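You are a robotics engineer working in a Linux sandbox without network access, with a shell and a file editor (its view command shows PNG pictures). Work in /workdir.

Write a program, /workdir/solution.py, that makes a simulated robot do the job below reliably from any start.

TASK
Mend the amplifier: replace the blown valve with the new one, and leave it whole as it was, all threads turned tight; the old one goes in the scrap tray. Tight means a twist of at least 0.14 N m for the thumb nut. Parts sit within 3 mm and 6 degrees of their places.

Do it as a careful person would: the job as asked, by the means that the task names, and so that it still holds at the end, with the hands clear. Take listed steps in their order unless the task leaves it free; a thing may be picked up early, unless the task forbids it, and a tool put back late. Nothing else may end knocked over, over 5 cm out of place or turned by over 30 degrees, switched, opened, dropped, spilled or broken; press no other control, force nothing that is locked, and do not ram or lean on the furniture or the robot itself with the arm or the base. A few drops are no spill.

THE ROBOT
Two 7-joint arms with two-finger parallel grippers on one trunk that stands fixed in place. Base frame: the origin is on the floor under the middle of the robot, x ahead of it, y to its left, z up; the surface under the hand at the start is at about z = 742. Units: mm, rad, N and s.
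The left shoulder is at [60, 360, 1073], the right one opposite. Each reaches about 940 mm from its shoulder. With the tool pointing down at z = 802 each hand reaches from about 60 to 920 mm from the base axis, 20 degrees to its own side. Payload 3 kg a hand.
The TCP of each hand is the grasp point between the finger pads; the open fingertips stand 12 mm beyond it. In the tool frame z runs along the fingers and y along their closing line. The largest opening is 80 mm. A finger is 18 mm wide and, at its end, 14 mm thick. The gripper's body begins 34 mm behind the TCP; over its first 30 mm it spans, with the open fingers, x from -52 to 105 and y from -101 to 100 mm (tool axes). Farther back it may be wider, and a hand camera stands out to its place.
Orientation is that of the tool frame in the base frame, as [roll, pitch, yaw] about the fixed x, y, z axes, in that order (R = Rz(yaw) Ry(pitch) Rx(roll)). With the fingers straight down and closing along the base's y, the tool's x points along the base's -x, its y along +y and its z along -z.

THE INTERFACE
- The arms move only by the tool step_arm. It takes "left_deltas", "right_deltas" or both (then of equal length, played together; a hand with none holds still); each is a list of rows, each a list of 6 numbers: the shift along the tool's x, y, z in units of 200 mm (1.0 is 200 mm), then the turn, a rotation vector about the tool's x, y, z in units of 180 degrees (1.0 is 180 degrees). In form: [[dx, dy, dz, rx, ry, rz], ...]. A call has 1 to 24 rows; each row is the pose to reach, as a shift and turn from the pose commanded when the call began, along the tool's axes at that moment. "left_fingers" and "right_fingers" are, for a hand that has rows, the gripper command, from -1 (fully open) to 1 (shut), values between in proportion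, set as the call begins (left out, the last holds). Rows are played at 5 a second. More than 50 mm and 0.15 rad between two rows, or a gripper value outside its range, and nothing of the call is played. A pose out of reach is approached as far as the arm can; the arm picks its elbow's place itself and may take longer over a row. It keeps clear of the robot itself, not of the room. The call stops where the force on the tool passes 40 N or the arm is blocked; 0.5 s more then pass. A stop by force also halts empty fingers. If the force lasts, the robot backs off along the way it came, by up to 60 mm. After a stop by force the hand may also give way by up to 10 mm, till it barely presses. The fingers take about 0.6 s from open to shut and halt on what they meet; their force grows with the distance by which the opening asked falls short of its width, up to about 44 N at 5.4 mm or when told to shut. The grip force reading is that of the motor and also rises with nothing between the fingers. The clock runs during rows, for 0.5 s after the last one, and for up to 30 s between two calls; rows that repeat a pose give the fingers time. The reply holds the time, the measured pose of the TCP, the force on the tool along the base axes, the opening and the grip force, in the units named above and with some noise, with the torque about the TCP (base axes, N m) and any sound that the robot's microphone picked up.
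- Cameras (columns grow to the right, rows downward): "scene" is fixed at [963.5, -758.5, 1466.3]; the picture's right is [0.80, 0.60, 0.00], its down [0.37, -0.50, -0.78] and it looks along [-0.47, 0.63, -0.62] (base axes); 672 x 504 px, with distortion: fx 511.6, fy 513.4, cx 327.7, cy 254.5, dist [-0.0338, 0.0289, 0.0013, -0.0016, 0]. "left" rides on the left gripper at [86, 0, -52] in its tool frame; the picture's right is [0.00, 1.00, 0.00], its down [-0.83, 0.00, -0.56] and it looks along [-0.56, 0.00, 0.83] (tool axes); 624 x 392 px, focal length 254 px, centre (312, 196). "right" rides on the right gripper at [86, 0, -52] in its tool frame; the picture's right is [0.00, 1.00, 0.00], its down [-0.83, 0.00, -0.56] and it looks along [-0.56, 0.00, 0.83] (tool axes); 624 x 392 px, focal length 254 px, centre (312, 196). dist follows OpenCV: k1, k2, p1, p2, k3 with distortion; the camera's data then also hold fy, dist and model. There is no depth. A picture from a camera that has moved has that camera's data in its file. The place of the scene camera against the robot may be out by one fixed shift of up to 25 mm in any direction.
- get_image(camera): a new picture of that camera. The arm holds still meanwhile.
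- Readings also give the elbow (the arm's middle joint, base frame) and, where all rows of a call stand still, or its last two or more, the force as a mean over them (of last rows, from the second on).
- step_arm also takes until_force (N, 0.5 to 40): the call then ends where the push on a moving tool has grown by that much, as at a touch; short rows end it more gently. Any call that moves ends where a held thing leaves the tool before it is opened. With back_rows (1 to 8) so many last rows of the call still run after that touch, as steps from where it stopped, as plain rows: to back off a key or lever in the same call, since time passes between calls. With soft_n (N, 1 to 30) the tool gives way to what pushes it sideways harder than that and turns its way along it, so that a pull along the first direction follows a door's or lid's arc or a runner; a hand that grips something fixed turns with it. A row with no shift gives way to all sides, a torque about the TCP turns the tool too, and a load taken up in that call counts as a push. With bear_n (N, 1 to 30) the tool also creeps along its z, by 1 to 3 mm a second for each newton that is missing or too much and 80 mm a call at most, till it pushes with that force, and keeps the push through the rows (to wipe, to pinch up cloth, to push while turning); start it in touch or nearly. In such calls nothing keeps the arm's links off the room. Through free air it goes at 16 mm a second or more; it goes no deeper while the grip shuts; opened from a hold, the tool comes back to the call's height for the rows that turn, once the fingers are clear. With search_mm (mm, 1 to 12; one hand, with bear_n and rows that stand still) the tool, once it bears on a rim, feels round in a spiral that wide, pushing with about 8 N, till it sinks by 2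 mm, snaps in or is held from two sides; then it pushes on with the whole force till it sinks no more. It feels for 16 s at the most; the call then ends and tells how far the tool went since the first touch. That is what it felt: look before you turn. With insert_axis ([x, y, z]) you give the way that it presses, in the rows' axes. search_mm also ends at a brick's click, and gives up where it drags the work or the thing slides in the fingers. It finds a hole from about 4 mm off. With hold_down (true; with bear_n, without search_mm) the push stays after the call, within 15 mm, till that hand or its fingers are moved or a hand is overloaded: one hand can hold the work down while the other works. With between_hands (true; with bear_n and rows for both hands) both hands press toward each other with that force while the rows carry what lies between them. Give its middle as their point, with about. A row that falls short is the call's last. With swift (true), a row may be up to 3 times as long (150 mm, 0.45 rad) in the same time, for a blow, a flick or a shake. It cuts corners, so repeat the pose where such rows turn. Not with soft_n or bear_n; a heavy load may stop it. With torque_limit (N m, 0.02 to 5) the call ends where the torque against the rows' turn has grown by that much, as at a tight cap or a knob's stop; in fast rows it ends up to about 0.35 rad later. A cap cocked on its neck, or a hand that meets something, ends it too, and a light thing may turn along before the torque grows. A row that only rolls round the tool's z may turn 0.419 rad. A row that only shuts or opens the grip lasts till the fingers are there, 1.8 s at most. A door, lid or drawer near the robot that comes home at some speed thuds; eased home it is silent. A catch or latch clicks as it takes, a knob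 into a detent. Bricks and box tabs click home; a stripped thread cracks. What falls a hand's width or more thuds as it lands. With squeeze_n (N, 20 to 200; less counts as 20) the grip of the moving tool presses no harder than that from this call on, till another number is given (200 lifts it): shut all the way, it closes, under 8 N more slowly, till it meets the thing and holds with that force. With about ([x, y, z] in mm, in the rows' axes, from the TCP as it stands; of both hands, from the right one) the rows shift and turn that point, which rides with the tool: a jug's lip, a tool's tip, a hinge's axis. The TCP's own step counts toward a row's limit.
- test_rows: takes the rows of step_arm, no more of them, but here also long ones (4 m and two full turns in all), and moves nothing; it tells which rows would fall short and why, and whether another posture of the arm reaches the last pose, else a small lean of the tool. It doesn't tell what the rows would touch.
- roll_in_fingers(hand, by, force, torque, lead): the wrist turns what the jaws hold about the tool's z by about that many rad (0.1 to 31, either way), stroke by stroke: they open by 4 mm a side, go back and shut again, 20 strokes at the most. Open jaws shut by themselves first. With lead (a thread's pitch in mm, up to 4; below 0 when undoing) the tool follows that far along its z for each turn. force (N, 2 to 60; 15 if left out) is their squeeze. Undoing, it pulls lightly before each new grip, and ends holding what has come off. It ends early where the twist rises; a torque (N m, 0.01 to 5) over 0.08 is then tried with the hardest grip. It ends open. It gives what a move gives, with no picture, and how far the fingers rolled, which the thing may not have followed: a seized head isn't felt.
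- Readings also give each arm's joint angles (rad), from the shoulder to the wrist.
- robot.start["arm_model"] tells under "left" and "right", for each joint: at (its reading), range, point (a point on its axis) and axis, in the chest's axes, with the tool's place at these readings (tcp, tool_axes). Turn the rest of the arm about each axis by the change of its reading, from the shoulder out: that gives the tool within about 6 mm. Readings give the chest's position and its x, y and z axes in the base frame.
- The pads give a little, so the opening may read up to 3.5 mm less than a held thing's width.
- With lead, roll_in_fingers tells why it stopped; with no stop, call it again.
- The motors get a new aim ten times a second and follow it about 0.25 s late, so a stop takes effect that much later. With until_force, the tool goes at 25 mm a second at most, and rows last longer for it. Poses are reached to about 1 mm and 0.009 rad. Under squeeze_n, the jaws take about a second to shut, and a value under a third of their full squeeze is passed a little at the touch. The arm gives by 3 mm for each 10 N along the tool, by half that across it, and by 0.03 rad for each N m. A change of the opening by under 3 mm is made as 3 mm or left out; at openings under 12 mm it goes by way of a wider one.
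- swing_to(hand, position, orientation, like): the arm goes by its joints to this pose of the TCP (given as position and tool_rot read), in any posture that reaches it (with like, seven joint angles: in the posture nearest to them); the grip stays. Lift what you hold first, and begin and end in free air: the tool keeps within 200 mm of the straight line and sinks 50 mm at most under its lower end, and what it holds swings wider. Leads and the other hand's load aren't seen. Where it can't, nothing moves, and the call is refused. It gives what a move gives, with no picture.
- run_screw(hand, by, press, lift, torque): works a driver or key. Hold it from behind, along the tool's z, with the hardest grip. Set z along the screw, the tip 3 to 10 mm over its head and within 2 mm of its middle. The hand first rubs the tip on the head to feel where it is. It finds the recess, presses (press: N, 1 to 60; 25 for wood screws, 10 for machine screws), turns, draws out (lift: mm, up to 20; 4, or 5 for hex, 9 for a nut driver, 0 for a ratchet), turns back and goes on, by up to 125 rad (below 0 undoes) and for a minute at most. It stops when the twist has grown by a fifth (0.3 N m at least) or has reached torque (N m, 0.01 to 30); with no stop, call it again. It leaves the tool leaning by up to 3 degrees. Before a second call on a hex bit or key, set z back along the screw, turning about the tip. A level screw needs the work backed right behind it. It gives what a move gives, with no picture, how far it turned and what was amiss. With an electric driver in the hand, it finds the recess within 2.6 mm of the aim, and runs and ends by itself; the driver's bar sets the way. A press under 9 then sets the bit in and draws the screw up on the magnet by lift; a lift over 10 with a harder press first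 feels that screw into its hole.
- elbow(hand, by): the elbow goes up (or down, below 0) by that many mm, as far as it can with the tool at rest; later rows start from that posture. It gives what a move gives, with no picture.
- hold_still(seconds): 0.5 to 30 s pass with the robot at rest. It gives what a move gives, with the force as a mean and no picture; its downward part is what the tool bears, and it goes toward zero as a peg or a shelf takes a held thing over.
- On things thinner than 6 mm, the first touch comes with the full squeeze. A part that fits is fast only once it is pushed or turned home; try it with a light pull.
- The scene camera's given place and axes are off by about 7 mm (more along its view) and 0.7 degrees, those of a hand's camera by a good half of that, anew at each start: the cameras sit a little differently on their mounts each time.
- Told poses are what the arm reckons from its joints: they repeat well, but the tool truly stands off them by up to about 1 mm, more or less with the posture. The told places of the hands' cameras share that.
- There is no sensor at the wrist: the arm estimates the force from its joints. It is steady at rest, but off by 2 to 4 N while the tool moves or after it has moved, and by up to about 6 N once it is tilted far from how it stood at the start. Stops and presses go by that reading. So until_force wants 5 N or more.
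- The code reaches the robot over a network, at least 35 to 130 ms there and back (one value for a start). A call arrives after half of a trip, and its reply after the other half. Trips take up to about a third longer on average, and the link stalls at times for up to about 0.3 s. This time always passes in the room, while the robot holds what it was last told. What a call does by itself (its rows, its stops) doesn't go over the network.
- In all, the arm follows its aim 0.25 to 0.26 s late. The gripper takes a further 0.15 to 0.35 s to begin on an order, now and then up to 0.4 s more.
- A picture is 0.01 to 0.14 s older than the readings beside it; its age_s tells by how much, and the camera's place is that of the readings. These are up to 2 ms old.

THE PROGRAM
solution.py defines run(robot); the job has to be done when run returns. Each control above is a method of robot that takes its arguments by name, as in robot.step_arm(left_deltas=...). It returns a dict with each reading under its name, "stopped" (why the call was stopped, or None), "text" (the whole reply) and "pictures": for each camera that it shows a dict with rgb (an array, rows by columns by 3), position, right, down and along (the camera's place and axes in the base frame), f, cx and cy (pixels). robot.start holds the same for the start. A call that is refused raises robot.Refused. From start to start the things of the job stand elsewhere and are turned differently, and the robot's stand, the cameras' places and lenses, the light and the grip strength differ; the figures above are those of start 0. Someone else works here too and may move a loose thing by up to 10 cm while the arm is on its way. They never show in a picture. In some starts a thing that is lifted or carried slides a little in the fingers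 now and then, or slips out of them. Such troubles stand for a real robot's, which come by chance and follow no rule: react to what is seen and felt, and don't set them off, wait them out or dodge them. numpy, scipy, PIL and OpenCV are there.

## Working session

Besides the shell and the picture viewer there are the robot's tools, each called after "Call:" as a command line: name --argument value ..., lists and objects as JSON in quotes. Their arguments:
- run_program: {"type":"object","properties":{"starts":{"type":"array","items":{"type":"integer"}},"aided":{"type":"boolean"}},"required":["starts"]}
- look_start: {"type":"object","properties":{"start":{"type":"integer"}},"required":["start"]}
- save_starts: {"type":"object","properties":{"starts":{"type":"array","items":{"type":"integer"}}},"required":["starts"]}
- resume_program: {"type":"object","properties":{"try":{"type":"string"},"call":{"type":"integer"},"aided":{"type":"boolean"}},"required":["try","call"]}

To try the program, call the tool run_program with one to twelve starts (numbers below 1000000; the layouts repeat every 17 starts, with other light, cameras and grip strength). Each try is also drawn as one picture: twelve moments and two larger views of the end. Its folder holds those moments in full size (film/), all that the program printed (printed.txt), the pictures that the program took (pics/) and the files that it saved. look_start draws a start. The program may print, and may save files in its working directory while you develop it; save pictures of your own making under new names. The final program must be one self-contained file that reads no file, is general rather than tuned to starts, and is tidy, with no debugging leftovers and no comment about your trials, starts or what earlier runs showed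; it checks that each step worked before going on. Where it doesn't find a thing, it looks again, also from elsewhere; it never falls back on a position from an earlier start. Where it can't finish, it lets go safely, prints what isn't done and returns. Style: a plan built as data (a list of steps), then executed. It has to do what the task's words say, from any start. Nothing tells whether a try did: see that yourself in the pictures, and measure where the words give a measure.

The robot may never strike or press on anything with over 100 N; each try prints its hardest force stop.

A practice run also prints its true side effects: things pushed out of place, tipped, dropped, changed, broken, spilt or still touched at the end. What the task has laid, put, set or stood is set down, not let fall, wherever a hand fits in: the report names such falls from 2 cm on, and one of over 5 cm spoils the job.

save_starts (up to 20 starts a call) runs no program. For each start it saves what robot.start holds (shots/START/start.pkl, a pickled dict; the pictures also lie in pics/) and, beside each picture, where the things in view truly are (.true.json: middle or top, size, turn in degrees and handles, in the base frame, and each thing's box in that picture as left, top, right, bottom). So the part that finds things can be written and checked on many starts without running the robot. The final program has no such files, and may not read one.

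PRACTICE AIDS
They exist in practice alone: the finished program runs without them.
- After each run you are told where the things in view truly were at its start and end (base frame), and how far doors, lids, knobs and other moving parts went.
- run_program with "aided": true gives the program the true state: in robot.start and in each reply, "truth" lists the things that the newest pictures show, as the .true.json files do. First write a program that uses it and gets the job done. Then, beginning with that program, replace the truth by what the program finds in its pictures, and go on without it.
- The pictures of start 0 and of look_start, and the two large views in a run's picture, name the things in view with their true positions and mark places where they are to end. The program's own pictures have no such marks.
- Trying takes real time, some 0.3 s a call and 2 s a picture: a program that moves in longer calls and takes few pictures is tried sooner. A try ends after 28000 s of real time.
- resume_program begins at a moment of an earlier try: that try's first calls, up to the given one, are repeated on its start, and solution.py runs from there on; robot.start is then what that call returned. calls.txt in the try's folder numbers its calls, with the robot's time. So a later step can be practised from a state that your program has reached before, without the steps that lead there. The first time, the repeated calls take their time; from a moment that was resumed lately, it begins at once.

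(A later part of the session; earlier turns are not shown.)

View /workdir/v/a.png

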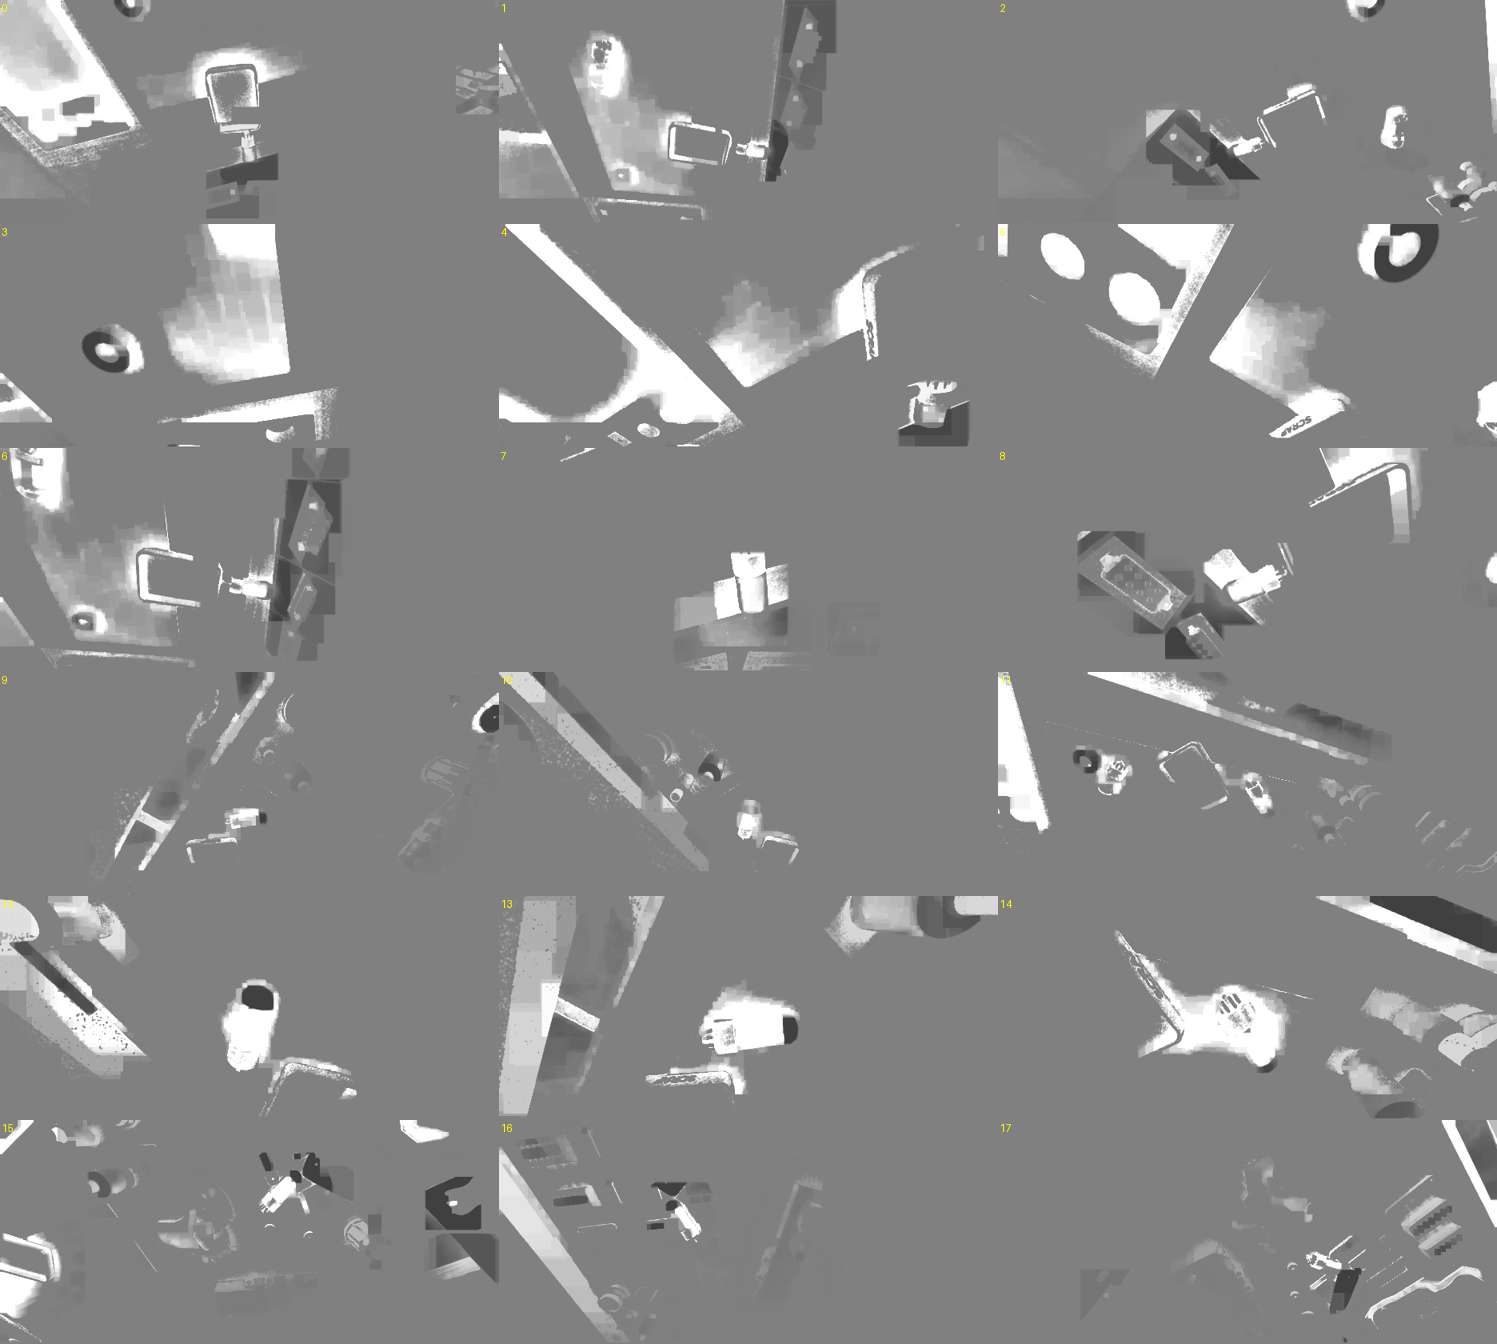

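```bash
cd /workdir; ls; wc -l src/*; cat mk.sh; cat dev/mkh.sh; cat dev/h0.py
```

```text
dev
mk.sh
pics
runs
shots
solution.py
src
src_v1
src_v2
src_v3
start0
summ.py
summ2.py
v
  131 src/a_base.py
  529 src/b_see.py
  235 src/c_arm.py
  160 src/d_grips.py
   87 src/dbg.py
   53 src/dbg_watch.py
  296 src/e_work.py
  460 src/f_job.py
 1951 total
#!/bin/bash
# usage: mk.sh [dbg]
cd /workdir
python - "$@" <<'PY'
import sys,glob
s='\n\n'.join(open(f).read().rstrip('\n')+'\n' for f in sorted(glob.glob('src/[a-z]_*.py')))
if len(sys.argv)>1:
    d=open('src/dbg.py').read().replace("exec(open('/workdir/src/dbg_watch.py').read()) if False else None\n#WATCH",open('src/dbg_watch.py').read())
    s+=d
    for f in sys.argv[2:]: s+='\n'+open(f).read()
open('solution.py','w').write(s)
compile(s,'solution.py','exec')
PY
#!/bin/bash
# mkh.sh 'python dict of scenarios'
cd /workdir
python - "$1" <<'PY'
import sys
open('/tmp/h.py','w').write(open('dev/h0.py').read().replace('@LAYOUTS@',open('dev/layouts.txt').read()).replace('@SCEN@',sys.argv[1]))
PY
./mk.sh dbg /tmp/h.py
# harness: drop a part after so many mm of its way, or lie about where a thing is
LAYOUTS = @LAYOUTS@
SCEN = @SCEN@
HS = dict(scen=None, way=0.0, takes={}, armed=False)
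_hold = Arm.hold
def hold(arm, part, grip):
    name = part.kind.name; first = part.state != HELD
    _hold(arm, part, grip)
    if first:
        n = HS['takes'][name] = HS['takes'].get(name, 0) + 1
        sc = HS['scen']; HS['armed'] = sc[0] == 'drop' and sc[1] == name and sc[2] == n; HS['way'] = 0.0
Arm.hold = hold
_play = Arm.play
def play(arm, poses, opening=None, **options):
    if HS['armed'] and arm.held and not options:
        last = arm.point
        for k, (p, _) in enumerate(poses):
            HS['way'] += norm(p - last); last = p
            if HS['way'] >= HS['scen'][3]:
                HS['armed'] = False; part, arm.held = arm.held, None
                _play(arm, poses[:k + 1]); print(f'    [{SPY.calls}] DROP', HS['scen'], st(arm))
                _play(arm, poses[k:k + 4], arm.grip.width + 10)
                arm.rise(arm.point[2] + (30 if part.kind is not NUT else 10)); arm.shut(0, 30); arm.held = part
                arm.grip = arm.grip._replace(width=99.0) if arm.reading('grip_width') > 5 else arm.grip
                arm.check_hold()
    return _play(arm, poses, opening, **options)
Arm.play = play
_find = Workplace.find
def find(job, part, *a):
    views = _find(job, part, *a); sc = HS['scen']
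    if sc[0] == 'lie' and sc[1] == part.kind.name:
        n = HS['takes']['find'] = HS['takes'].get('find', 0) + 1
        if n == sc[2]:
            part.place = Place(part.place.point + [*sc[3], 0], part.place.yaw, part.place.tilt); print('    LIE', sc)
    return views
Workplace.find = find
_run2 = run
def run(robot):
    c = next(t['centre'] for t in robot.start['truth'] if t['name'] == 'valve amplifier')
    lay = int(np.argmin(norm(np.array(LAYOUTS) - c[:2])))
    HS['scen'] = SCEN.get(lay, ('none', None, None, None, 15)); print('SCEN', lay, HS['scen']); _print(HS['scen'])
    del PLAN[HS['scen'][4]:]
    _run2(robot)
```

```bash
cd /workdir; cat src/a_base.py src/c_arm.py
```

```text
"""Replace the blown valve of the amplifier and put the amplifier together again.

Units are mm, rad, N and s in the robot's base frame. The steps of the job are listed in PLAN at the end of the file.
"""
import copy
import itertools
import math
import re
from collections import namedtuple

import cv2
import numpy as np
from scipy.ndimage import map_coordinates
from scipy.optimize import least_squares
from scipy.spatial.transform import Rotation

X, Y, Z = np.eye(3)
FLAT = np.array([1.0, 1.0, 0.0])
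UPRIGHT, LYING, UPSIDE_DOWN = 0.0, math.pi / 2, math.pi
FITTED, HELD, RESTING, LOST = "fitted", "held", "resting", "lost"

# Heights of the working surfaces, and one that clears the other things on the bench.
TABLE, MAT, BOARD, TALLEST = 740.0, 742.0, 750.0, 855.0

# The amplifier. Its frame lies under the socket, with x along the cage's strap and the front towards -y.
DECK, SEATED, STRAP, NUT_TOP, CAGE_TOP = 795.5, 797.0, 887.0, 900.0, 904.0
POST = 62.0
KEY_MARK = np.array([0.0, -32.8, DECK])

# The loose parts. Places on a valve are measured along it from the tip of its spigot.
NUT_HEIGHT, NUT_WIDTH, CAGE_HEIGHT, CAGE_WIDTH, VALVE_LENGTH = 13.0, 22.0, 96.0, 46.0, 89.0
BASE_RADIUS, GLASS_RADIUS, BASE_FROM, BASE_TO = 16.0, 14.5, 14.0, 34.0

# Things on the amplifier to keep clear of, as blocks: the middle of the top, and half the length and the width.
AMP_BLOCKS = [([-52, 0, DECK], [140, 70]), ([0, -77, 780], [88, 8]), ([-99, -41, 849], [12, 12]),
              ([-95, 42, 846], [11, 11]), ([-152, 0, 858], [34, 62]),
              ([POST, 0, 894], [6, 6]), ([-POST, 0, 894], [6, 6])]
VALVE_BLOCKS = [([0, 0, SEATED + VALVE_LENGTH], [16, 16])]
CAGE_BLOCKS = [([0, 0, CAGE_TOP], [23, 23]), ([0, 0, STRAP], [73, 10])]


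class Trouble(Exception):
    """A step did not work out, and has to be taken again."""


# ---------------------------------------------------------------------------------------------------- geometry

def turn(vector):
    return Rotation.from_rotvec(vector).as_matrix()


def turn_of(matrix):
    return Rotation.from_matrix(matrix).as_rotvec()


def norm(vector):
    return np.linalg.norm(vector, axis=-1)


def unit(vector):
    return np.asarray(vector, float) / max(np.linalg.norm(vector), 1e-9)


def wrap(angle):
    return (angle + math.pi) % math.tau - math.pi


def heading(angle):
    return np.array([math.cos(angle), math.sin(angle), 0.0])


def bearing(vector):
    return math.atan2(vector[1], vector[0])


def level(point, z):
    return np.asarray(point, float) * FLAT + Z * z


def down(yaw, lean=0.0):
    """Tool axes with the fingers down and the camera looking towards yaw. A lean takes the wrist back from there."""
    return turn(Z * yaw) @ turn(-Y * lean) @ np.diag([-1.0, 1.0, -1.0])


def grid(centre, half, cell, yaw=0.0):
    """Level points round a centre; the first index runs along yaw."""
    a, b = (np.arange(-round(h / cell), round(h / cell) + 1) * cell for h in np.broadcast_to(half, 2))
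    return centre + a[:, None, None] * heading(yaw) + b[None, :, None] * heading(yaw + math.pi / 2)


def ramp(value, zero, one):
    return np.clip((value - zero) / (one - zero), 0, 1).astype(np.float32)


class Place:
    """Where a thing is, how it is turned about the vertical, and how far its top is tilted that way."""

    def __init__(self, point, yaw=0.0, tilt=UPRIGHT):
        self.point, self.yaw, self.tilt = np.asarray(point, float), float(yaw), tilt
        self.axes = np.array([heading(yaw), heading(yaw + math.pi / 2), Z])

    def __call__(self, local):
        return self.point + np.asarray(local, float) @ self.axes

    def local(self, point):
        return (np.asarray(point, float) - self.point) @ self.axes.T

    def axis(self):
        return self.axes[0] * math.sin(self.tilt) + Z * math.cos(self.tilt)

    def apart(self, points):
        return norm((points - self.point) * FLAT)

    def blocks(self, blocks):
        return [Block(self(top), self.yaw, half, DECK if top[2] > DECK else TABLE) for top, half in blocks]


class Block(Place):
    """An upright box, given by the middle of its top."""

    def __init__(self, top, yaw, half, foot=TABLE):
        super().__init__(top, yaw)
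        self.half, self.foot = np.asarray(half, float), foot

    def depth(self, points):
        """How far inside its sides the points lie."""
        return (self.half - np.abs(self.local(points)[..., :2])).min(-1)

    def corners(self, margin=0.0):
        x, y = self.half + margin
        return self(list(itertools.product((-x, x), (-y, y), (margin, self.foot - self.point[2]))))
# ---------------------------------------------------------------------------------------------------- the arms

CLEAR = 1000.0  # at this height of the TCP, whatever it carries passes over the amplifier
NUT_CLEAR = 925.0  # and at this one, a thumb nut
LEAFLETS = 700.0  # beyond this x, tall things stand beside the amplifier
MEETING = np.array([500.0, 0.0, 1030.0])  # where a part's middle is when it changes hands


class Arm:
    """One arm with its gripper and camera. point and axes are the pose that it was last told to take."""

    def __init__(self, robot, name):
        start, model = robot.start, robot.start["arm_model"][name]
        self.robot, self.name, self.side = robot, name, 1 if name == "left" else -1
        self.reply = start
        self.point, self.axes = self.measured()
        self.shoulder = np.array(start["chest position"]) + np.array(model["point"][1]) @ np.array(start["chest axes"])
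        self.roll_range = model["range"][6]
        self.held = self.grip = None  # the part that it carries, and how
        self.gain = 1.0
        self.fix = fit_pads(self.in_tool_frame(start["pictures"][name]))

    def reading(self, name):
        return self.reply[f"{self.name}_{name}"]

    def measured(self):
        axes = Rotation.from_euler("xyz", self.reading("tool_rot")).as_matrix()
        return np.array(self.reading("position"), float), axes

    def yaw(self):
        return bearing(self.axes[:, 1]) - math.pi / 2

    def points_down(self):
        return self.axes[2, 2] < -0.4

    def elbow_aside(self):
        """How far the elbow has wandered from above the arm's line. With a load it is left as it is."""
        return 0.0 if self.held else abs(self.reading("joint angles")[2])

    def heard(self, sound):
        return any("heard" in line and sound in line for line in self.reply["text"].splitlines())

    def in_tool_frame(self, picture):
        point, axes = self.measured()
        turned = {key: np.asarray(picture[key]) @ axes for key in ("right", "down", "along")}
        return dict(picture, position=(picture["position"] - point) @ axes, **turned)

    def look(self):
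        self.rest()
        return View(self.robot.get_image(camera=self.name)["pictures"][self.name], self.fix, self.gain)

    def rest(self, seconds=0.6):
        self.reply = self.robot.hold_still(seconds=seconds)
        self.check_hold()

    # -- what the arm can reach

    def azimuth(self, point):
        return bearing(point - self.shoulder)

    def reaches(self, point, axes, margin=4.0):
        """Whether the wrist, 207 mm behind the TCP and 88 mm aside, comes within the arm's length of the shoulder."""
        way = self.shoulder - point + 207 * axes[:, 2]
        along = way @ axes[:, 2]
        return math.hypot(along, norm(way - along * axes[:, 2]) - 88) <= 719.4 - margin

    def covers(self, points):
        """Whether each point lies in the part of the bench where the arm works with ease."""
        return (norm((points - self.shoulder) * FLAT) < 770) & (points[..., 1] * self.side > -200)

    def drawn_in(self, point, axes, margin=4.0):
        while not self.reaches(point, axes, margin):
            point = point - heading(self.azimuth(point))
        return point

    def roll_room(self, point, yaw):
        """How far the last joint is from its nearer stop with the fingers down at this yaw."""
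        low, high = self.roll_range
        return (high - low) / 2 - abs(wrap(self.side * (yaw - self.azimuth(point)) - (low + high) / 2))

    def can_take(self, point, axes):
        """Ask the robot whether the arm gets to this pose from where it is."""
        poses = self.line(point, axes, 40.0)
        rows = self.rows(poses[::-math.ceil(len(poses) / 12)][::-1])
        return "every row is in reach" in self.robot.test_rows(**{f"{self.name}_deltas": rows})["text"]

    # -- moves

    def rows(self, poses):
        return [np.r_[(point - self.point) @ self.axes / 200, turn_of(self.axes.T @ axes) / math.pi].tolist()
                for point, axes in poses]

    def play(self, poses, opening=None, **options):
        """Go through the poses. Gives True if a push or a twist that was asked for ended the move."""
        if opening is not None:
            options[f"{self.name}_fingers"] = 1 - opening / 40
        for first in range(0, len(poses), 24):
            batch = poses[first:first + 24]
            self.reply = self.robot.step_arm(**{f"{self.name}_deltas": self.rows(batch)}, **options)
            stopped = self.reply["stopped"]
            if stopped and "row's line" in stopped:
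                point, axes = batch[min(int(re.search(r"row (\d+)", stopped).group(1)), len(batch)) - 1]
                way = point - self.point
                share = np.clip((self.measured()[0] - self.point) @ way / max(way @ way, 1e-9), 0, 1)
                self.point, self.axes = self.point + way * share, self.axes @ turn(turn_of(self.axes.T @ axes) * share)
            else:
                self.point, self.axes = self.measured() if stopped else batch[-1]
            self.check_hold(stopped or "")
            if stopped and options.keys() & {"until_force", "torque_limit"}:
                return True
            if stopped:
                raise Trouble(f"the {self.name} hand was {stopped}")
        return False

    def check_hold(self, stopped=""):
        if self.held and (self.reading("grip_width") < self.grip.width - 6 or "left the tool" in stopped):
            part = self.leave(LOST)
            raise Trouble(f"the {part.kind.name} slipped out of the {self.name} hand")

    def line(self, point, axes, pace):
        """The poses on a straight way, pace mm apart, rolling the way that the last joint allows."""
        normal = np.cross(self.axes[:, 2], axes[:, 2])
        tilt = unit(normal) * math.atan2(norm(normal), self.axes[:, 2] @ axes[:, 2])
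        roll = turn_of((turn(tilt) @ self.axes).T @ axes)[2]
        if abs(roll) > 0.5:
            swing = self.azimuth(point) - self.azimuth(self.point)
            joint = self.reading("joint angles")[6] - self.side * (roll + swing)
            roll += self.side * math.tau * round((joint - np.mean(self.roll_range)) / math.tau)
        only_rolls = norm(point - self.point) < 1 and norm(tilt) < 1e-3
        count = math.ceil(max(1e-6, norm(point - self.point) / pace,
                              math.hypot(norm(tilt), roll) / (0.33 if only_rolls else 0.13)))
        return [(self.point + (point - self.point) * t, turn(tilt * t) @ self.axes @ turn(Z * roll * t))
                for t in np.arange(1, count + 1) / count]

    def move(self, point, axes=None, pace=40.0, **options):
        return self.play(self.line(point, self.axes if axes is None else axes, pace), **options)

    def shift(self, way, pace=10.0, **options):
        return self.move(self.point + way, pace=pace, **options)

    def feel(self, way, forces=(8.0, 10.0)):
        """Shift slowly. Gives whether something pushes back with each of the forces: a single reading may err."""
        goal = self.point + way
        return all(self.move(goal, pace=max(2.0, norm(goal - self.point) / 24), until_force=force) for force in forces)

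    def lower(self, z):
        """Go straight down till something bears the tool, at most a little past z. Gives how far above z it ends."""
        for force in (6.0, 8.0):
            self.feel(Z * (z - 7 - self.point[2]), [force])
            above = self.measured()[0][2] - z
            if above < 3:
                break
        return above

    def rise(self, z, pace=12.0):
        """Go straight up as far as the arm's length allows, and inwards from there."""
        if z > self.point[2] + 0.5:
            heights = np.linspace(self.point[2], z, math.ceil((z - self.point[2]) / pace) + 2)[1:]
            self.play([(self.drawn_in(level(self.point, height), self.axes, 1.0), self.axes) for height in heights])

    def settle(self, point, axes=None, pace=25.0):
        """Go to point, in free air, and take out what the arm misses it by, as it does after it has given way."""
        self.move(point, axes, pace)
        for _ in range(3):
            self.rest()
            reached = self.measured()[0]
            if norm(point - reached) > 12:
                return
            self.point = reached
            if norm((point - reached) * FLAT) < 0.35:
                return
            self.move(point, pace=10.0)

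    def travel(self, point, axes, high=CLEAR):
        """Rise to high, cross the bench and come down. A small turn on the spot is made at once."""
        pace = 30.0 if self.held else 45.0
        if norm((point - self.point) * FLAT) > 15 or norm(turn_of(self.axes.T @ axes)) > 0.3:
            self.rise(high, pace)
            start, end = self.point, self.drawn_in(level(point, max(high, point[2])), axes)
            if abs(start[1] - end[1]) > 150:
                for stop in (start, end):
                    if stop[0] > LEAFLETS + 30:
                        self.move(stop - X * (stop[0] - LEAFLETS), pace=pace)
            self.move(end, axes, pace)
        if norm(point - self.point) + norm(self.axes - axes).max() > 1e-3:
            self.move(point, axes, pace)

    def withdraw(self):
        """Go to the arm's own side, high up and out of the other arm's way."""
        home = np.array([380.0, 470.0 * self.side, 1100.0])
        if self.points_down():
            self.travel(home, down(0.0))
        else:
            self.move(home, down(0.0))
        if self.elbow_aside() > 0.4:
            self.reply = self.robot.swing_to(hand=self.name, position=home.tolist(), orientation=[math.pi, 0, math.pi],
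                                             like=[0, -0.7, 0, 2.6, 0, 1.2, -0.3])

    # -- the gripper

    def open(self, opening):
        self.play([(self.point, self.axes)], opening)

    def shut(self, width, force):
        """Shut the fingers. Gives whether they hold something of about this width."""
        self.play([(self.point, self.axes)], 0, squeeze_n=force)
        return width - 3.5 < self.reading("grip_width") < span(width) + 1.5

    def hold(self, part, grip):
        """From now on each move checks that the part is still in the fingers."""
        self.held, self.grip, part.state = part, grip, HELD

    def take(self, part, grip):
        if not self.shut(grip.width, GENTLE if part.kind is NUT else FIRM):
            raise Trouble(f"the {self.name} hand missed the {part.kind.name}")
        self.hold(part, grip)

    def leave(self, state):
        """Note that the part is no longer carried, and where it is. Gives the part."""
        part, self.held = self.held, None
        part.state, part.place = state, self.grip.place(*self.measured())
        return part

    def release(self, state, spare=10):
        self.leave(state)
        self.open(span(self.grip.width) + spare)

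    def back_off(self):
        """Get clear after a trouble, the way that the fingers went in."""
        if not self.held:
            self.open(min(max(self.reading("grip_width") + 14, 40), 80))
        if self.points_down():
            self.rise(min(self.point[2] + 100, CLEAR))
        elif not self.held and norm(self.point - MEETING) < 75:
            self.shift(-70 * self.axes[:, 2], 20.0)
```

```bash
cd /workdir; cat src/d_grips.py src/e_work.py
```

```text
# ---------------------------------------------------------------------------------------------------- grips

GENTLE, FIRM, HARDEST = 25, 30, 200
LEANS = np.radians([-42, 30])  # how far the hand can lean either way with its fingertips on the bench
PITCH, THREAD, TIGHT = 1.0, 6.0, 0.15
STROKES = np.radians([(0, 75), (8, 60), (12, 50), (16, 45), (20, 40), (24, 35)])  # lean, half of the stroke


class Grip(namedtuple("Grip", "middle axis width")):
    """How a part lies in the fingers: its middle and the way to its top, in the tool frame."""

    def crosswise(self):
        return abs(self.axis[2]) < 0.7

    def end(self):
        """1 if the fingers are nearer to the part's top, -1 if to its foot."""
        return -np.sign(self.middle @ self.axis)

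    def passable(self):
        """Whether the other end of a valve or of the cage stands out straight, for the other hand to take."""
        return abs(self.axis[2]) > 0.99 or (abs(self.axis[0]) > 0.99 and self.middle[0] < -15)

    def lean(self):
        """The lean of the hand at which the part is upright."""
        return math.atan2(-self.axis[0], -self.axis[2])

    def place(self, point, axes):
        axis = axes @ self.axis
        if abs(axis[2]) < 0.7:
            return Place(point + axes @ self.middle, bearing(axis), LYING)
        return Place(point + axes @ self.middle, bearing(axes[:, 1]))


def rod_width(kind, along):
    return CAGE_WIDTH if kind is CAGE else 2 * (BASE_RADIUS if along < 0 else GLASS_RADIUS)


def end_grip(kind, end=1, crosswise=False):
    """The usual grip on the top (1) or the foot (-1) of a valve or of the cage."""
    if crosswise:
        return Grip(2 * Z - 19 * X, end * X, rod_width(kind, end))
    return Grip((37 if kind is CAGE else 27) * Z, -end * Z, rod_width(kind, end))


def nut_grip(lean):
    """The grip that has the grooves of the pads on the nut's axis, and the fingertips just above its foot."""
    axis = Z @ down(0.0, lean)
    return Grip(7 * Z - 2 * axis, axis, NUT_WIDTH)


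def span(width):
    """The most that a part may measure between the fingers: a nut that is taken by its faces may lie askew."""
    return max(width, NUT_WIDTH)


def nut_holds(place, lean):
    """Ways to take a nut, as (point, axes, width, cost). A nut that has fallen over is righted by leaning the hand."""
    leans = [lean, *LEANS, *np.radians([-60, -30, -15, 0, 15, 45, 60])]
    for more, lean, roll in itertools.product(np.radians(range(0, 360, 15)), leans, (0, -0.17, 0.17)):
        axes = down(place.yaw + more, lean) @ turn(X * roll)
        axis, point = place.axis() @ axes, place.point - 7 * axes[:, 2]
        if abs(axis[1]) > 0.2:
            yield point, axes, NUT_HEIGHT, 16 + 10 * abs(axis[1] * axis[0]) + 60 * abs(roll)
        else:
            upright = Grip(None, axis, NUT_WIDTH).lean()
            left_over = abs(upright - np.clip(upright, *LEANS))
            yield point + 2 * place.axis(), axes, NUT_WIDTH, 10 * left_over + 150 * abs(roll)


def rod_holds(kind, place):
    """Ways to take a valve or the cage, as (point, axes, width, cost): from the top if it stands, else crosswise."""
    axis = place.axis()
    if place.tilt == UPRIGHT:
        grip = end_grip(kind)
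        for more, cost in ((-90, 0), (90, 20)) if kind is CAGE else ((more, 0) for more in range(0, 360, 15)):
            yield place.point + Z * grip.middle[2], down(place.yaw + math.radians(more)), grip.width, cost
        return
    options = ([-30], [1], [0]) if kind is CAGE else ([-28, -24, -19, -12, 8, 19, 24, 29], [1, -1], [0, -0.45, 0.45])
    for along, facing, lean, roll in itertools.product(*options, np.radians(range(-24, 25, 6))):
        ahead = -np.sign(along) * facing * axis
        axes = turn(axis * roll) @ down(bearing(ahead), math.asin(ahead[2]) + lean)
        yield (place.point + axis * along - 2 * axes[:, 2], axes, rod_width(kind, along),
               abs(abs(along) - 19) / 10 + 5 * abs(lean) + 6 * abs(roll))


def fingertips(opening):
    """Points on the ends of the open fingers, in the tool frame."""
    return np.array([[x, side * (opening / 2 + y), z] for x in (-9, 0, 9) for y, z in ((1, 12), (7, 12), (14, 12))
                     for side in (1, -1)])


# Points on the outside of the gripper's body, of its camera and of the wrist, in the tool frame.
HAND = np.array([[x, y, z] for x, z in ((-27, -35), (0, -35), (27, -35), (-33, -95), (33, -95))
                 for y in np.linspace(-102, 102, 13)]
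                + [[x, y, z] for x, z in ((-53, -44), (-53, -90), (75, -44), (106, -60)) for y in (-22, 0, 22)]
                + [radius * heading(k * math.pi / 6) + z * Z for radius, z in ((90, -125), (55, -200))
                   for k in range(12)])


def rest_pose(kind, grip, spot):
    """The pose, at the yaw of spot, in which the part or the fingertips touch the surface at spot."""
    lying = kind is not NUT and grip.crosswise()
    axes = down(spot.yaw, np.clip(wrap(2 * grip.lean() - math.pi) / 2 if lying else grip.lean(), *LEANS))
    point = spot.point + Z * half_sizes(kind, LYING if lying else UPRIGHT)[2] - axes @ grip.middle
    return level(point, max(point[2], spot.point[2] - (fingertips(0) @ axes[2]).min())), axes


class Thread:
    """The strokes that turn the nut on one post. The hand leans where the post is too far away to stand over it."""

    def __init__(self, arm, top):
        self.arm, self.top, self.yaw = arm, top, arm.azimuth(top)
        for self.lean, self.half in STROKES:
            if all(arm.reaches(*self.pose(side * self.half, NUT_TOP + 20 - top[2])) for side in (1, -1)):
                return
        raise Trouble("a thumb nut is out of reach")

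    def pose(self, angle, above=0.0):
        axes = down(self.yaw + angle, self.lean)
        return self.top + Z * (above - NUT_HEIGHT / 2) - axes @ nut_grip(self.lean).middle, axes

    def sweep(self, way, rise=0.0, **options):
        """Swing the hand to an end of the stroke; way is 1 for anticlockwise. Gives whether a twist stopped it."""
        start = wrap(self.arm.yaw() - self.yaw)
        swing = way * self.half - start
        shares = np.linspace(0, 1, math.ceil(abs(swing) / (0.14 if self.lean or options else 0.33)) + 1)
        stopped = self.arm.play([self.pose(start + swing * t, rise * t) for t in shares], **options)
        self.top = self.top + Z * rise
        return stopped

    def shut(self, force):
        if not self.arm.shut(NUT_WIDTH, force):
            raise Trouble("the fingers missed the thumb nut")
        self.centre()

    def centre(self):
        """Follow the nut where it pulls the hand aside, so that the strokes do not shove the amplifier."""
        pulled, across = self.arm.measured()[0] - self.arm.point, self.arm.axes[:, 1]
        self.top = self.top + 0.4 * across * (pulled @ across)

    def stroke(self, way):
        """One stroke with the nut in the fingers, following the pitch. Gives its angle."""
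        top = np.clip(self.top[2] + way * PITCH * self.half / math.pi, NUT_TOP, NUT_TOP + 2 * THREAD)
        self.sweep(way, top - self.top[2])
        self.centre()
        return 2 * self.half

    def go_back(self, way):
        """Let go of the nut and get ready for the next stroke."""
        self.arm.open(34)
        self.sweep(-way)

    def is_free(self):
        """Pull lightly: a nut that is off its thread comes along."""
        arm, aim, before = self.arm, self.arm.point, self.arm.measured()[0][2]
        arm.play([(level(aim, before + 3.5), arm.axes)] * 2)
        free = arm.measured()[0][2] - before > 0.8
        if not free:
            arm.move(aim)
        return free
# ---------------------------------------------------------------------------------------------------- loose parts

class Part:
    """A loose thing. place is where its middle was last seen, left or lost; fitted, its blocks on the amplifier."""

    def __init__(self, kind, state=LOST, fitted=()):
        self.kind, self.state, self.fitted = kind, state, fitted
        self.place = None

    def block(self):
        half = half_sizes(self.kind, self.place.tilt)
        return Block(self.place(Z * half[2]), self.place.yaw, half[:2])


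class Nut(Part):
    """The thumb nut of one post; turns is how far it is from tight."""

    def __init__(self, post):
        super().__init__(NUT, FITTED, [(post + Z * NUT_TOP, NUT.half[:2])])
        self.post, self.turns = post, 0.0


Hold = namedtuple("Hold", "cost arm point axes grip")


class Workplace:
    """What is known of the bench, and the ways to find, take, hand over and put down any loose part on it."""

    def __init__(self, robot):
        self.left, self.right = Arm(robot, "left"), Arm(robot, "right")
        self.arm = None  # the arm that works at the amplifier
        self.bench = self.amp = None
        self.parts = []
        self.bad_holds, self.bad_spots = [], []

    def partner(self, arm):
        return self.right if arm is self.left else self.left

    def holder(self):
        return next((arm for arm in (self.left, self.right) if arm.held), None)

    def use(self, arm):
        """Make room for arm, and have it point down."""
        self.partner(arm).withdraw()
        if not arm.points_down():
            arm.move(*self.meeting_pose(arm, end_grip(NEW_VALVE)))
            arm.move(level(MEETING + Y * arm.side * 100, 1080), down(0.0))
        elif arm.elbow_aside() > 1.2:
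            arm.withdraw()
        return arm

    # -- room

    def blocks(self):
        """All that is known to stand on the bench, the amplifier's chassis first."""
        fitted = [block for part in self.parts if part.state == FITTED for block in part.fitted]
        return self.amp.blocks(AMP_BLOCKS + fitted) + [part.block() for part in self.parts if part.state == RESTING]

    def floor(self, points, margin=0.0):
        """The height of the bench, or of what is known to stand on it, at these points."""
        tops = [np.where(block.depth(points) > -margin, block.point[2], 0) for block in self.blocks()]
        return np.max(tops + [self.bench.height(points)], 0)

    def is_clear(self, points, margin):
        return np.all((points[..., 2] > self.floor(points, margin)) & self.bench.before_leaflets(points))

    def doubts(self, points, views):
        """How many of the points the views do not show to be in free air."""
        return np.sum(~self.bench.empty(points, views) & (self.floor(points) == self.bench.height(points)))

    # -- finding a part

    def arm_for(self, point):
        return min((self.left, self.right), key=lambda arm: norm(point - arm.shoulder) - 80 * (arm is self.arm))

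    def view_of(self, point, aside, heights, arm=None):
        """A picture of point from the first of these heights at which the hand has room."""
        arm = self.use(arm or self.arm_for(point))
        axes = down(arm.azimuth(point) + aside)
        for z in (z for z in heights if z > point[2] + 60):
            stand = level(point + axes[:, 0] * (0.6 * (z + 52 - point[2]) - 86), z)
            stand = arm.drawn_in(np.maximum(stand, [280, -800, 0]), axes)
            if self.is_clear(stand + np.r_[HAND, fingertips(40)] @ axes.T - 20 * Z, 20):
                break
        arm.travel(stand, axes)
        return arm.look()

    def sightings(self, view, kind):
        """Places in a view where such a part may be, with their scores."""
        view, cell, blocks = copy.deepcopy(view), 3.0, self.blocks()
        for look_alike in {"steel": blocks, "burnt": []}.get(kind.material, blocks[1:]):
            view.blank(kind.material, look_alike.corners(4))
        height = half_sizes(kind, kind.stances[0][0])[2]
        points = grid(level(view.point + view.axes[:, 2] * 250, MAT + height), 480, cell)
        seen = view.shows(kind.material, points) * self.bench.before_leaflets(points)
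        seen *= (points[..., 0] > 270) & (np.abs(points[..., 1]) < 830)
        found = []
        for peak in peaks(seen.astype(np.float32), min(kind.room * 0.6, 40) / cell, 8):
            ray = np.array([view.slide(points[peak], z) for z in np.arange(NUT_TOP + height, TABLE, -2)])
            point = ray[np.argmax(ray[:, 2] <= self.floor(ray) + height)]
            found.append(fit_part([view], kind, point, self.floor(point)))
        return [(place, score) for place, score in found if score > 0.45]

    def guesses(self, part, arm):
        """Where a lost part may be: round its last place, and then on any spot that was bare at first."""
        last = level((part.place or self.bench.mat).point, TABLE)
        views = [self.view_of(last, aside, [1080], arm) for aside in (0.0, -1.2, 1.2)]
        found = [(place, score + 0.25 * self.bench.was_bare(place))
                 for view in views for place, score in self.sightings(view, part.kind)]
        yield from (place for place, _ in sorted(found, key=lambda fit: -fit[1])[:6])
        further = np.array([[x, y, TABLE] for x in (430, 680) for y in range(-600, 601, 300)])
        for point in further[np.argsort(norm(further - last))]:
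            found = self.sightings(self.view_of(point, 0.0, [1080], arm), part.kind)
            yield from (place for place, score in found if score > 0.6 and self.bench.was_bare(place))

    def examine(self, part, guess, raised, arm=None, kind=None):
        """Look at a place from three sides. If the part is there, note how it rests and give the views."""
        kind, floor = kind or part.kind, self.floor(guess.point)
        top = level(guess.point, floor + 2 * half_sizes(kind, guess.tilt)[2])
        views = [self.view_of(top, aside, [880, 930, CLEAR, 1060], arm) for aside in (-1.2, 0.0, 1.2)]
        place, score = fit_loose(views, kind, top, floor, raised)
        if score < 0.7:
            return None
        if kind is CAGE and place.tilt == UPRIGHT:  # of its two like ends, keep to the one that was known
            place = Place(place.point, part.place.yaw + wrap(2 * (place.yaw - part.place.yaw)) / 2)
        elif kind not in (NUT, CAGE) and place.tilt == LYING:
            place = self.bench.lay(place)
        part.place = place
        return views

    def find(self, part, arm=None):
        """Find a part, where it was left or else anywhere on the bench. Gives close views of it."""
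        left_there, part.state, tried = part.state == RESTING, LOST, []
        views = self.examine(part, part.place, [0], arm) if left_there else None
        guesses = self.guesses(part, arm)
        while not views:
            guess = next((guess for guess in guesses if all(guess.apart(point) > 15 for point in tried)), None)
            if guess is None:
                raise Trouble(f"I cannot find the {part.kind.name}")
            tried.append(guess.point)
            views = self.examine(part, guess, [0] if self.bench.was_bare(guess) else [0, 4, 8, 14, 22], arm)
        return views

    # -- taking a part

    def rate(self, part, hold, views, suits):
        """The arms that can take a hold without meeting anything known, each with what speaks against it."""
        point, axes, width, cost = hold
        tips, place = fingertips(span(width) + 16) @ axes.T, part.place
        support = place.point[2] - half_sizes(part.kind, place.tilt)[2]
        lift = max(0.0, (np.maximum(self.floor(point + tips, 2), support) + 1.5 - (point + tips)[:, 2]).max())
        point = point + Z * lift
        outline = point + np.r_[tips, HAND @ axes.T]
        if lift > min(place.point[2] - support + 1, 12) or not self.is_clear(np.r_[outline, outline - 25 * axes[:, 2]], 2):
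            return
        grip = Grip((place.point - point) @ axes, place.axis() @ axes, width)
        cost += 0.3 * lift + self.doubts(point + tips - 5 * axes[:, 2], views)
        cost += 0.5 * self.doubts(outline[len(tips):], views + self.bench.views)
        cost += sum(8 * math.exp(-norm(point - bad.point) / 20 - norm(axes - bad.axes).max()) for bad in self.bad_holds)
        for arm in (self.left, self.right):
            yaw = bearing(axes[:, 1]) - math.pi / 2
            if arm.reaches(point, axes) and arm.roll_room(point, yaw) > 0.1:
                strain = norm(point - arm.shoulder) / 400 + 0.3 * abs(wrap(yaw - arm.azimuth(point)))
                yield Hold(cost + strain + 8 * (not suits(arm, grip)), arm, point, axes, grip)

    def pick(self, part, holds, views, suits):
        """Take the part up by the hold that suits best and leaves the hand the most room."""
        rated = sorted((rated for hold in holds for rated in self.rate(part, hold, views, suits)), key=lambda h: h.cost)
        hold = next((hold for hold in rated[:40] if self.use(hold.arm).can_take(hold.point, hold.axes)), None)
        if hold is None:
            raise Trouble(f"the hand has no room beside the {part.kind.name}")
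        self.bad_holds.append(hold)
        self.grasp(hold.arm, part, hold.point, hold.axes, hold.grip)
        self.bad_holds.pop()
        hold.arm.rise(hold.point[2] + 30, 6.0)

    def grasp(self, arm, part, point, axes, grip):
        """Come down on a part by feel, and shut the fingers on it."""
        arm.open(span(grip.width) + 16)
        near = point - 25 * axes[:, 2]
        arm.travel(arm.drawn_in(level(near, max(near[2] + 20, TALLEST + 20)), axes, 1.0), axes)
        if not arm.feel(near - arm.point):
            arm.settle(near)
            arm.feel(25 * axes[:, 2])
        if norm(arm.measured()[0] - point) > 5:
            raise Trouble(f"the fingers met something on their way to the {part.kind.name}")
        arm.take(part, grip)

    def fetch(self, part, take_up, suits):
        """Get the part into a grip that suits. Where it lies badly for that, move it to a bare spot first."""
        for _ in range(8):
            if not self.holder():
                take_up()
            if suits(self.holder(), self.holder().grip):
                return
            self.put_aside()
        raise Trouble(f"I cannot get a good grip on the {part.kind.name}")

    # -- putting a part down

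    def has_room(self, arm, spot, doubts):
        """Whether the hand and the part have room where the part rests on spot, but for so many doubtful points."""
        kind, grip = arm.held.kind, arm.grip
        point, axes = rest_pose(kind, grip, spot)
        place = grip.place(point, axes)
        x, y, z = half_sizes(kind, place.tilt)
        outline = np.r_[point + np.r_[fingertips(span(grip.width) + 16) - 5 * Z, HAND] @ axes.T,
                        place(list(itertools.product((-x - 8, x + 8), (-y - 8, 0, y + 8), [z / 2])))]
        return (arm.roll_room(point, spot.yaw) > 0.25 and arm.reaches(point, axes) and self.is_clear(outline, 10)
                and self.doubts(outline, self.bench.views) <= doubts)

    def parking(self, arm, near):
        """A bare spot for what arm holds, near this place and away from the other parts; its yaw is the hand's."""
        kind, points = arm.held.kind, self.bench.points[::3, ::3]
        even, bare = (room[::3, ::3] - kind.room for room in self.bench.room())
        bare = np.min([bare] + [-block.depth(points) - kind.room for block in self.amp.blocks(AMP_BLOCKS)], 0)
        cost = near.apart(points) + 8 * np.maximum(15 - even, 0) + 4 * np.maximum(40 - bare, 0)
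        usable = (even >= 0) & (bare >= 12) & (points[..., 0] > 300) & (points[..., 0] < LEAFLETS - 30)
        usable &= arm.covers(points)
        cost += 1000 * (kind in (NUT, CAGE)) * ~self.arm.covers(points)
        for spot in self.bad_spots:
            usable &= spot.apart(points) > 2 * kind.room
        for other in self.parts:
            if other.state == RESTING:
                gap, kinds = other.place.apart(points) - kind.room - other.kind.room, (kind, other.kind)
                wanted = 230 if CAGE in kinds and NUT not in kinds else 50  # the cage stands in the hand's way
                usable &= gap > 20
                cost += 3 * np.maximum(wanted - gap, 0) + 10 * np.maximum(wanted / 2 - gap, 0)
        asides = [0, 30, 60, 90, 120, 150] if kind in (NUT, CAGE) else [90]  # a valve is left with both ends free
        points = points[usable][np.argsort(cost[usable])]
        for doubts, point, aside, side in itertools.product((0, 3, 10), points, asides, (-1, 1)):
            spot = Place(level(point, self.bench.height(point)), arm.azimuth(point) + side * math.radians(aside))
            if self.has_room(arm, spot, doubts):
                return spot
        raise Trouble(f"I see no bare spot for the {kind.name}")

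    def set_down(self, arm, spot, high=CLEAR):
        point, axes = rest_pose(arm.held.kind, arm.grip, spot)
        arm.travel(point + Z * 32, axes, high)
        if arm.lower(point[2]) > 9:
            self.bad_spots.append(spot)
            raise Trouble(f"the {arm.held.kind.name} met something before it was down")
        arm.release(RESTING)
        arm.rise(point[2] + 60)

    def put_aside(self, high=CLEAR):
        """Put what is held on a bare spot nearby: the cage standing, a valve lying."""
        arm = self.holder()
        if arm.held.kind is not NUT and arm.grip.crosswise() == (arm.held.kind is CAGE):
            arm = self.hand_over(not arm.grip.crosswise())
        self.set_down(self.use(arm), self.parking(arm, Place(arm.point)), high)

    # -- handing a part over

    def meeting_pose(self, arm, grip, roll=0.0, back=0.0):
        """The pose that has the part at the meeting place, its free end towards the other arm; or back mm short."""
        if grip.crosswise():
            axes = down(-arm.side * math.pi / 2)
        else:
            axes = np.array([-X, -Z * arm.side, -Y * arm.side]).T @ turn(Z * roll)
        return MEETING - axes @ (grip.middle + Z * back), axes

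    def come_to_meeting(self, arm, grip, roll=0.0, back=0.0):
        point, axes = self.meeting_pose(arm, grip, roll, back)
        aside = level(MEETING + Y * arm.side * 220, max(point[2], 1060))
        straight = self.meeting_pose(arm, end_grip(NEW_VALVE))[1]
        if arm.points_down() and not (grip.crosswise() and norm((arm.point - point) * FLAT) < 10):
            arm.travel(aside, axes if grip.crosswise() else down(0.0))
            arm.move(aside, axes if grip.crosswise() else straight)
        elif grip.crosswise() and not arm.points_down():
            for turned in (straight, down(0.0), axes):
                arm.move(aside, turned)
        if grip.crosswise():
            arm.move(level(point, aside[2]))
        arm.settle(point, axes, 40.0)

    def hand_over(self, crosswise=False, giver_roll=0.0, taker_roll=0.0):
        """The other hand takes the free end of the valve or of the cage. Gives that arm."""
        giver = self.holder()
        part, taker = giver.held, self.partner(giver)
        grip = end_grip(part.kind, -giver.grip.end(), crosswise)
        self.come_to_meeting(giver, giver.grip, giver_roll)
        taker.open(min(grip.width + 24, 62))
        self.come_to_meeting(taker, grip, taker_roll, 70.0)
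        giver.rest()
        if taker.feel(70 * taker.axes[:, 2]):
            raise Trouble(f"the fingers met the {part.kind.name} on their way round it")
        taker.take(part, grip)
        giver.release(HELD, 18)
        giver.shift(-70 * giver.axes[:, 2], 20.0)
        return taker

    def bring_to(self, arm, crosswise):
        """Hand the valve over till arm has it this way."""
        while not (arm.held and arm.grip.crosswise() == crosswise):
            self.hand_over(crosswise and not arm.held)
```

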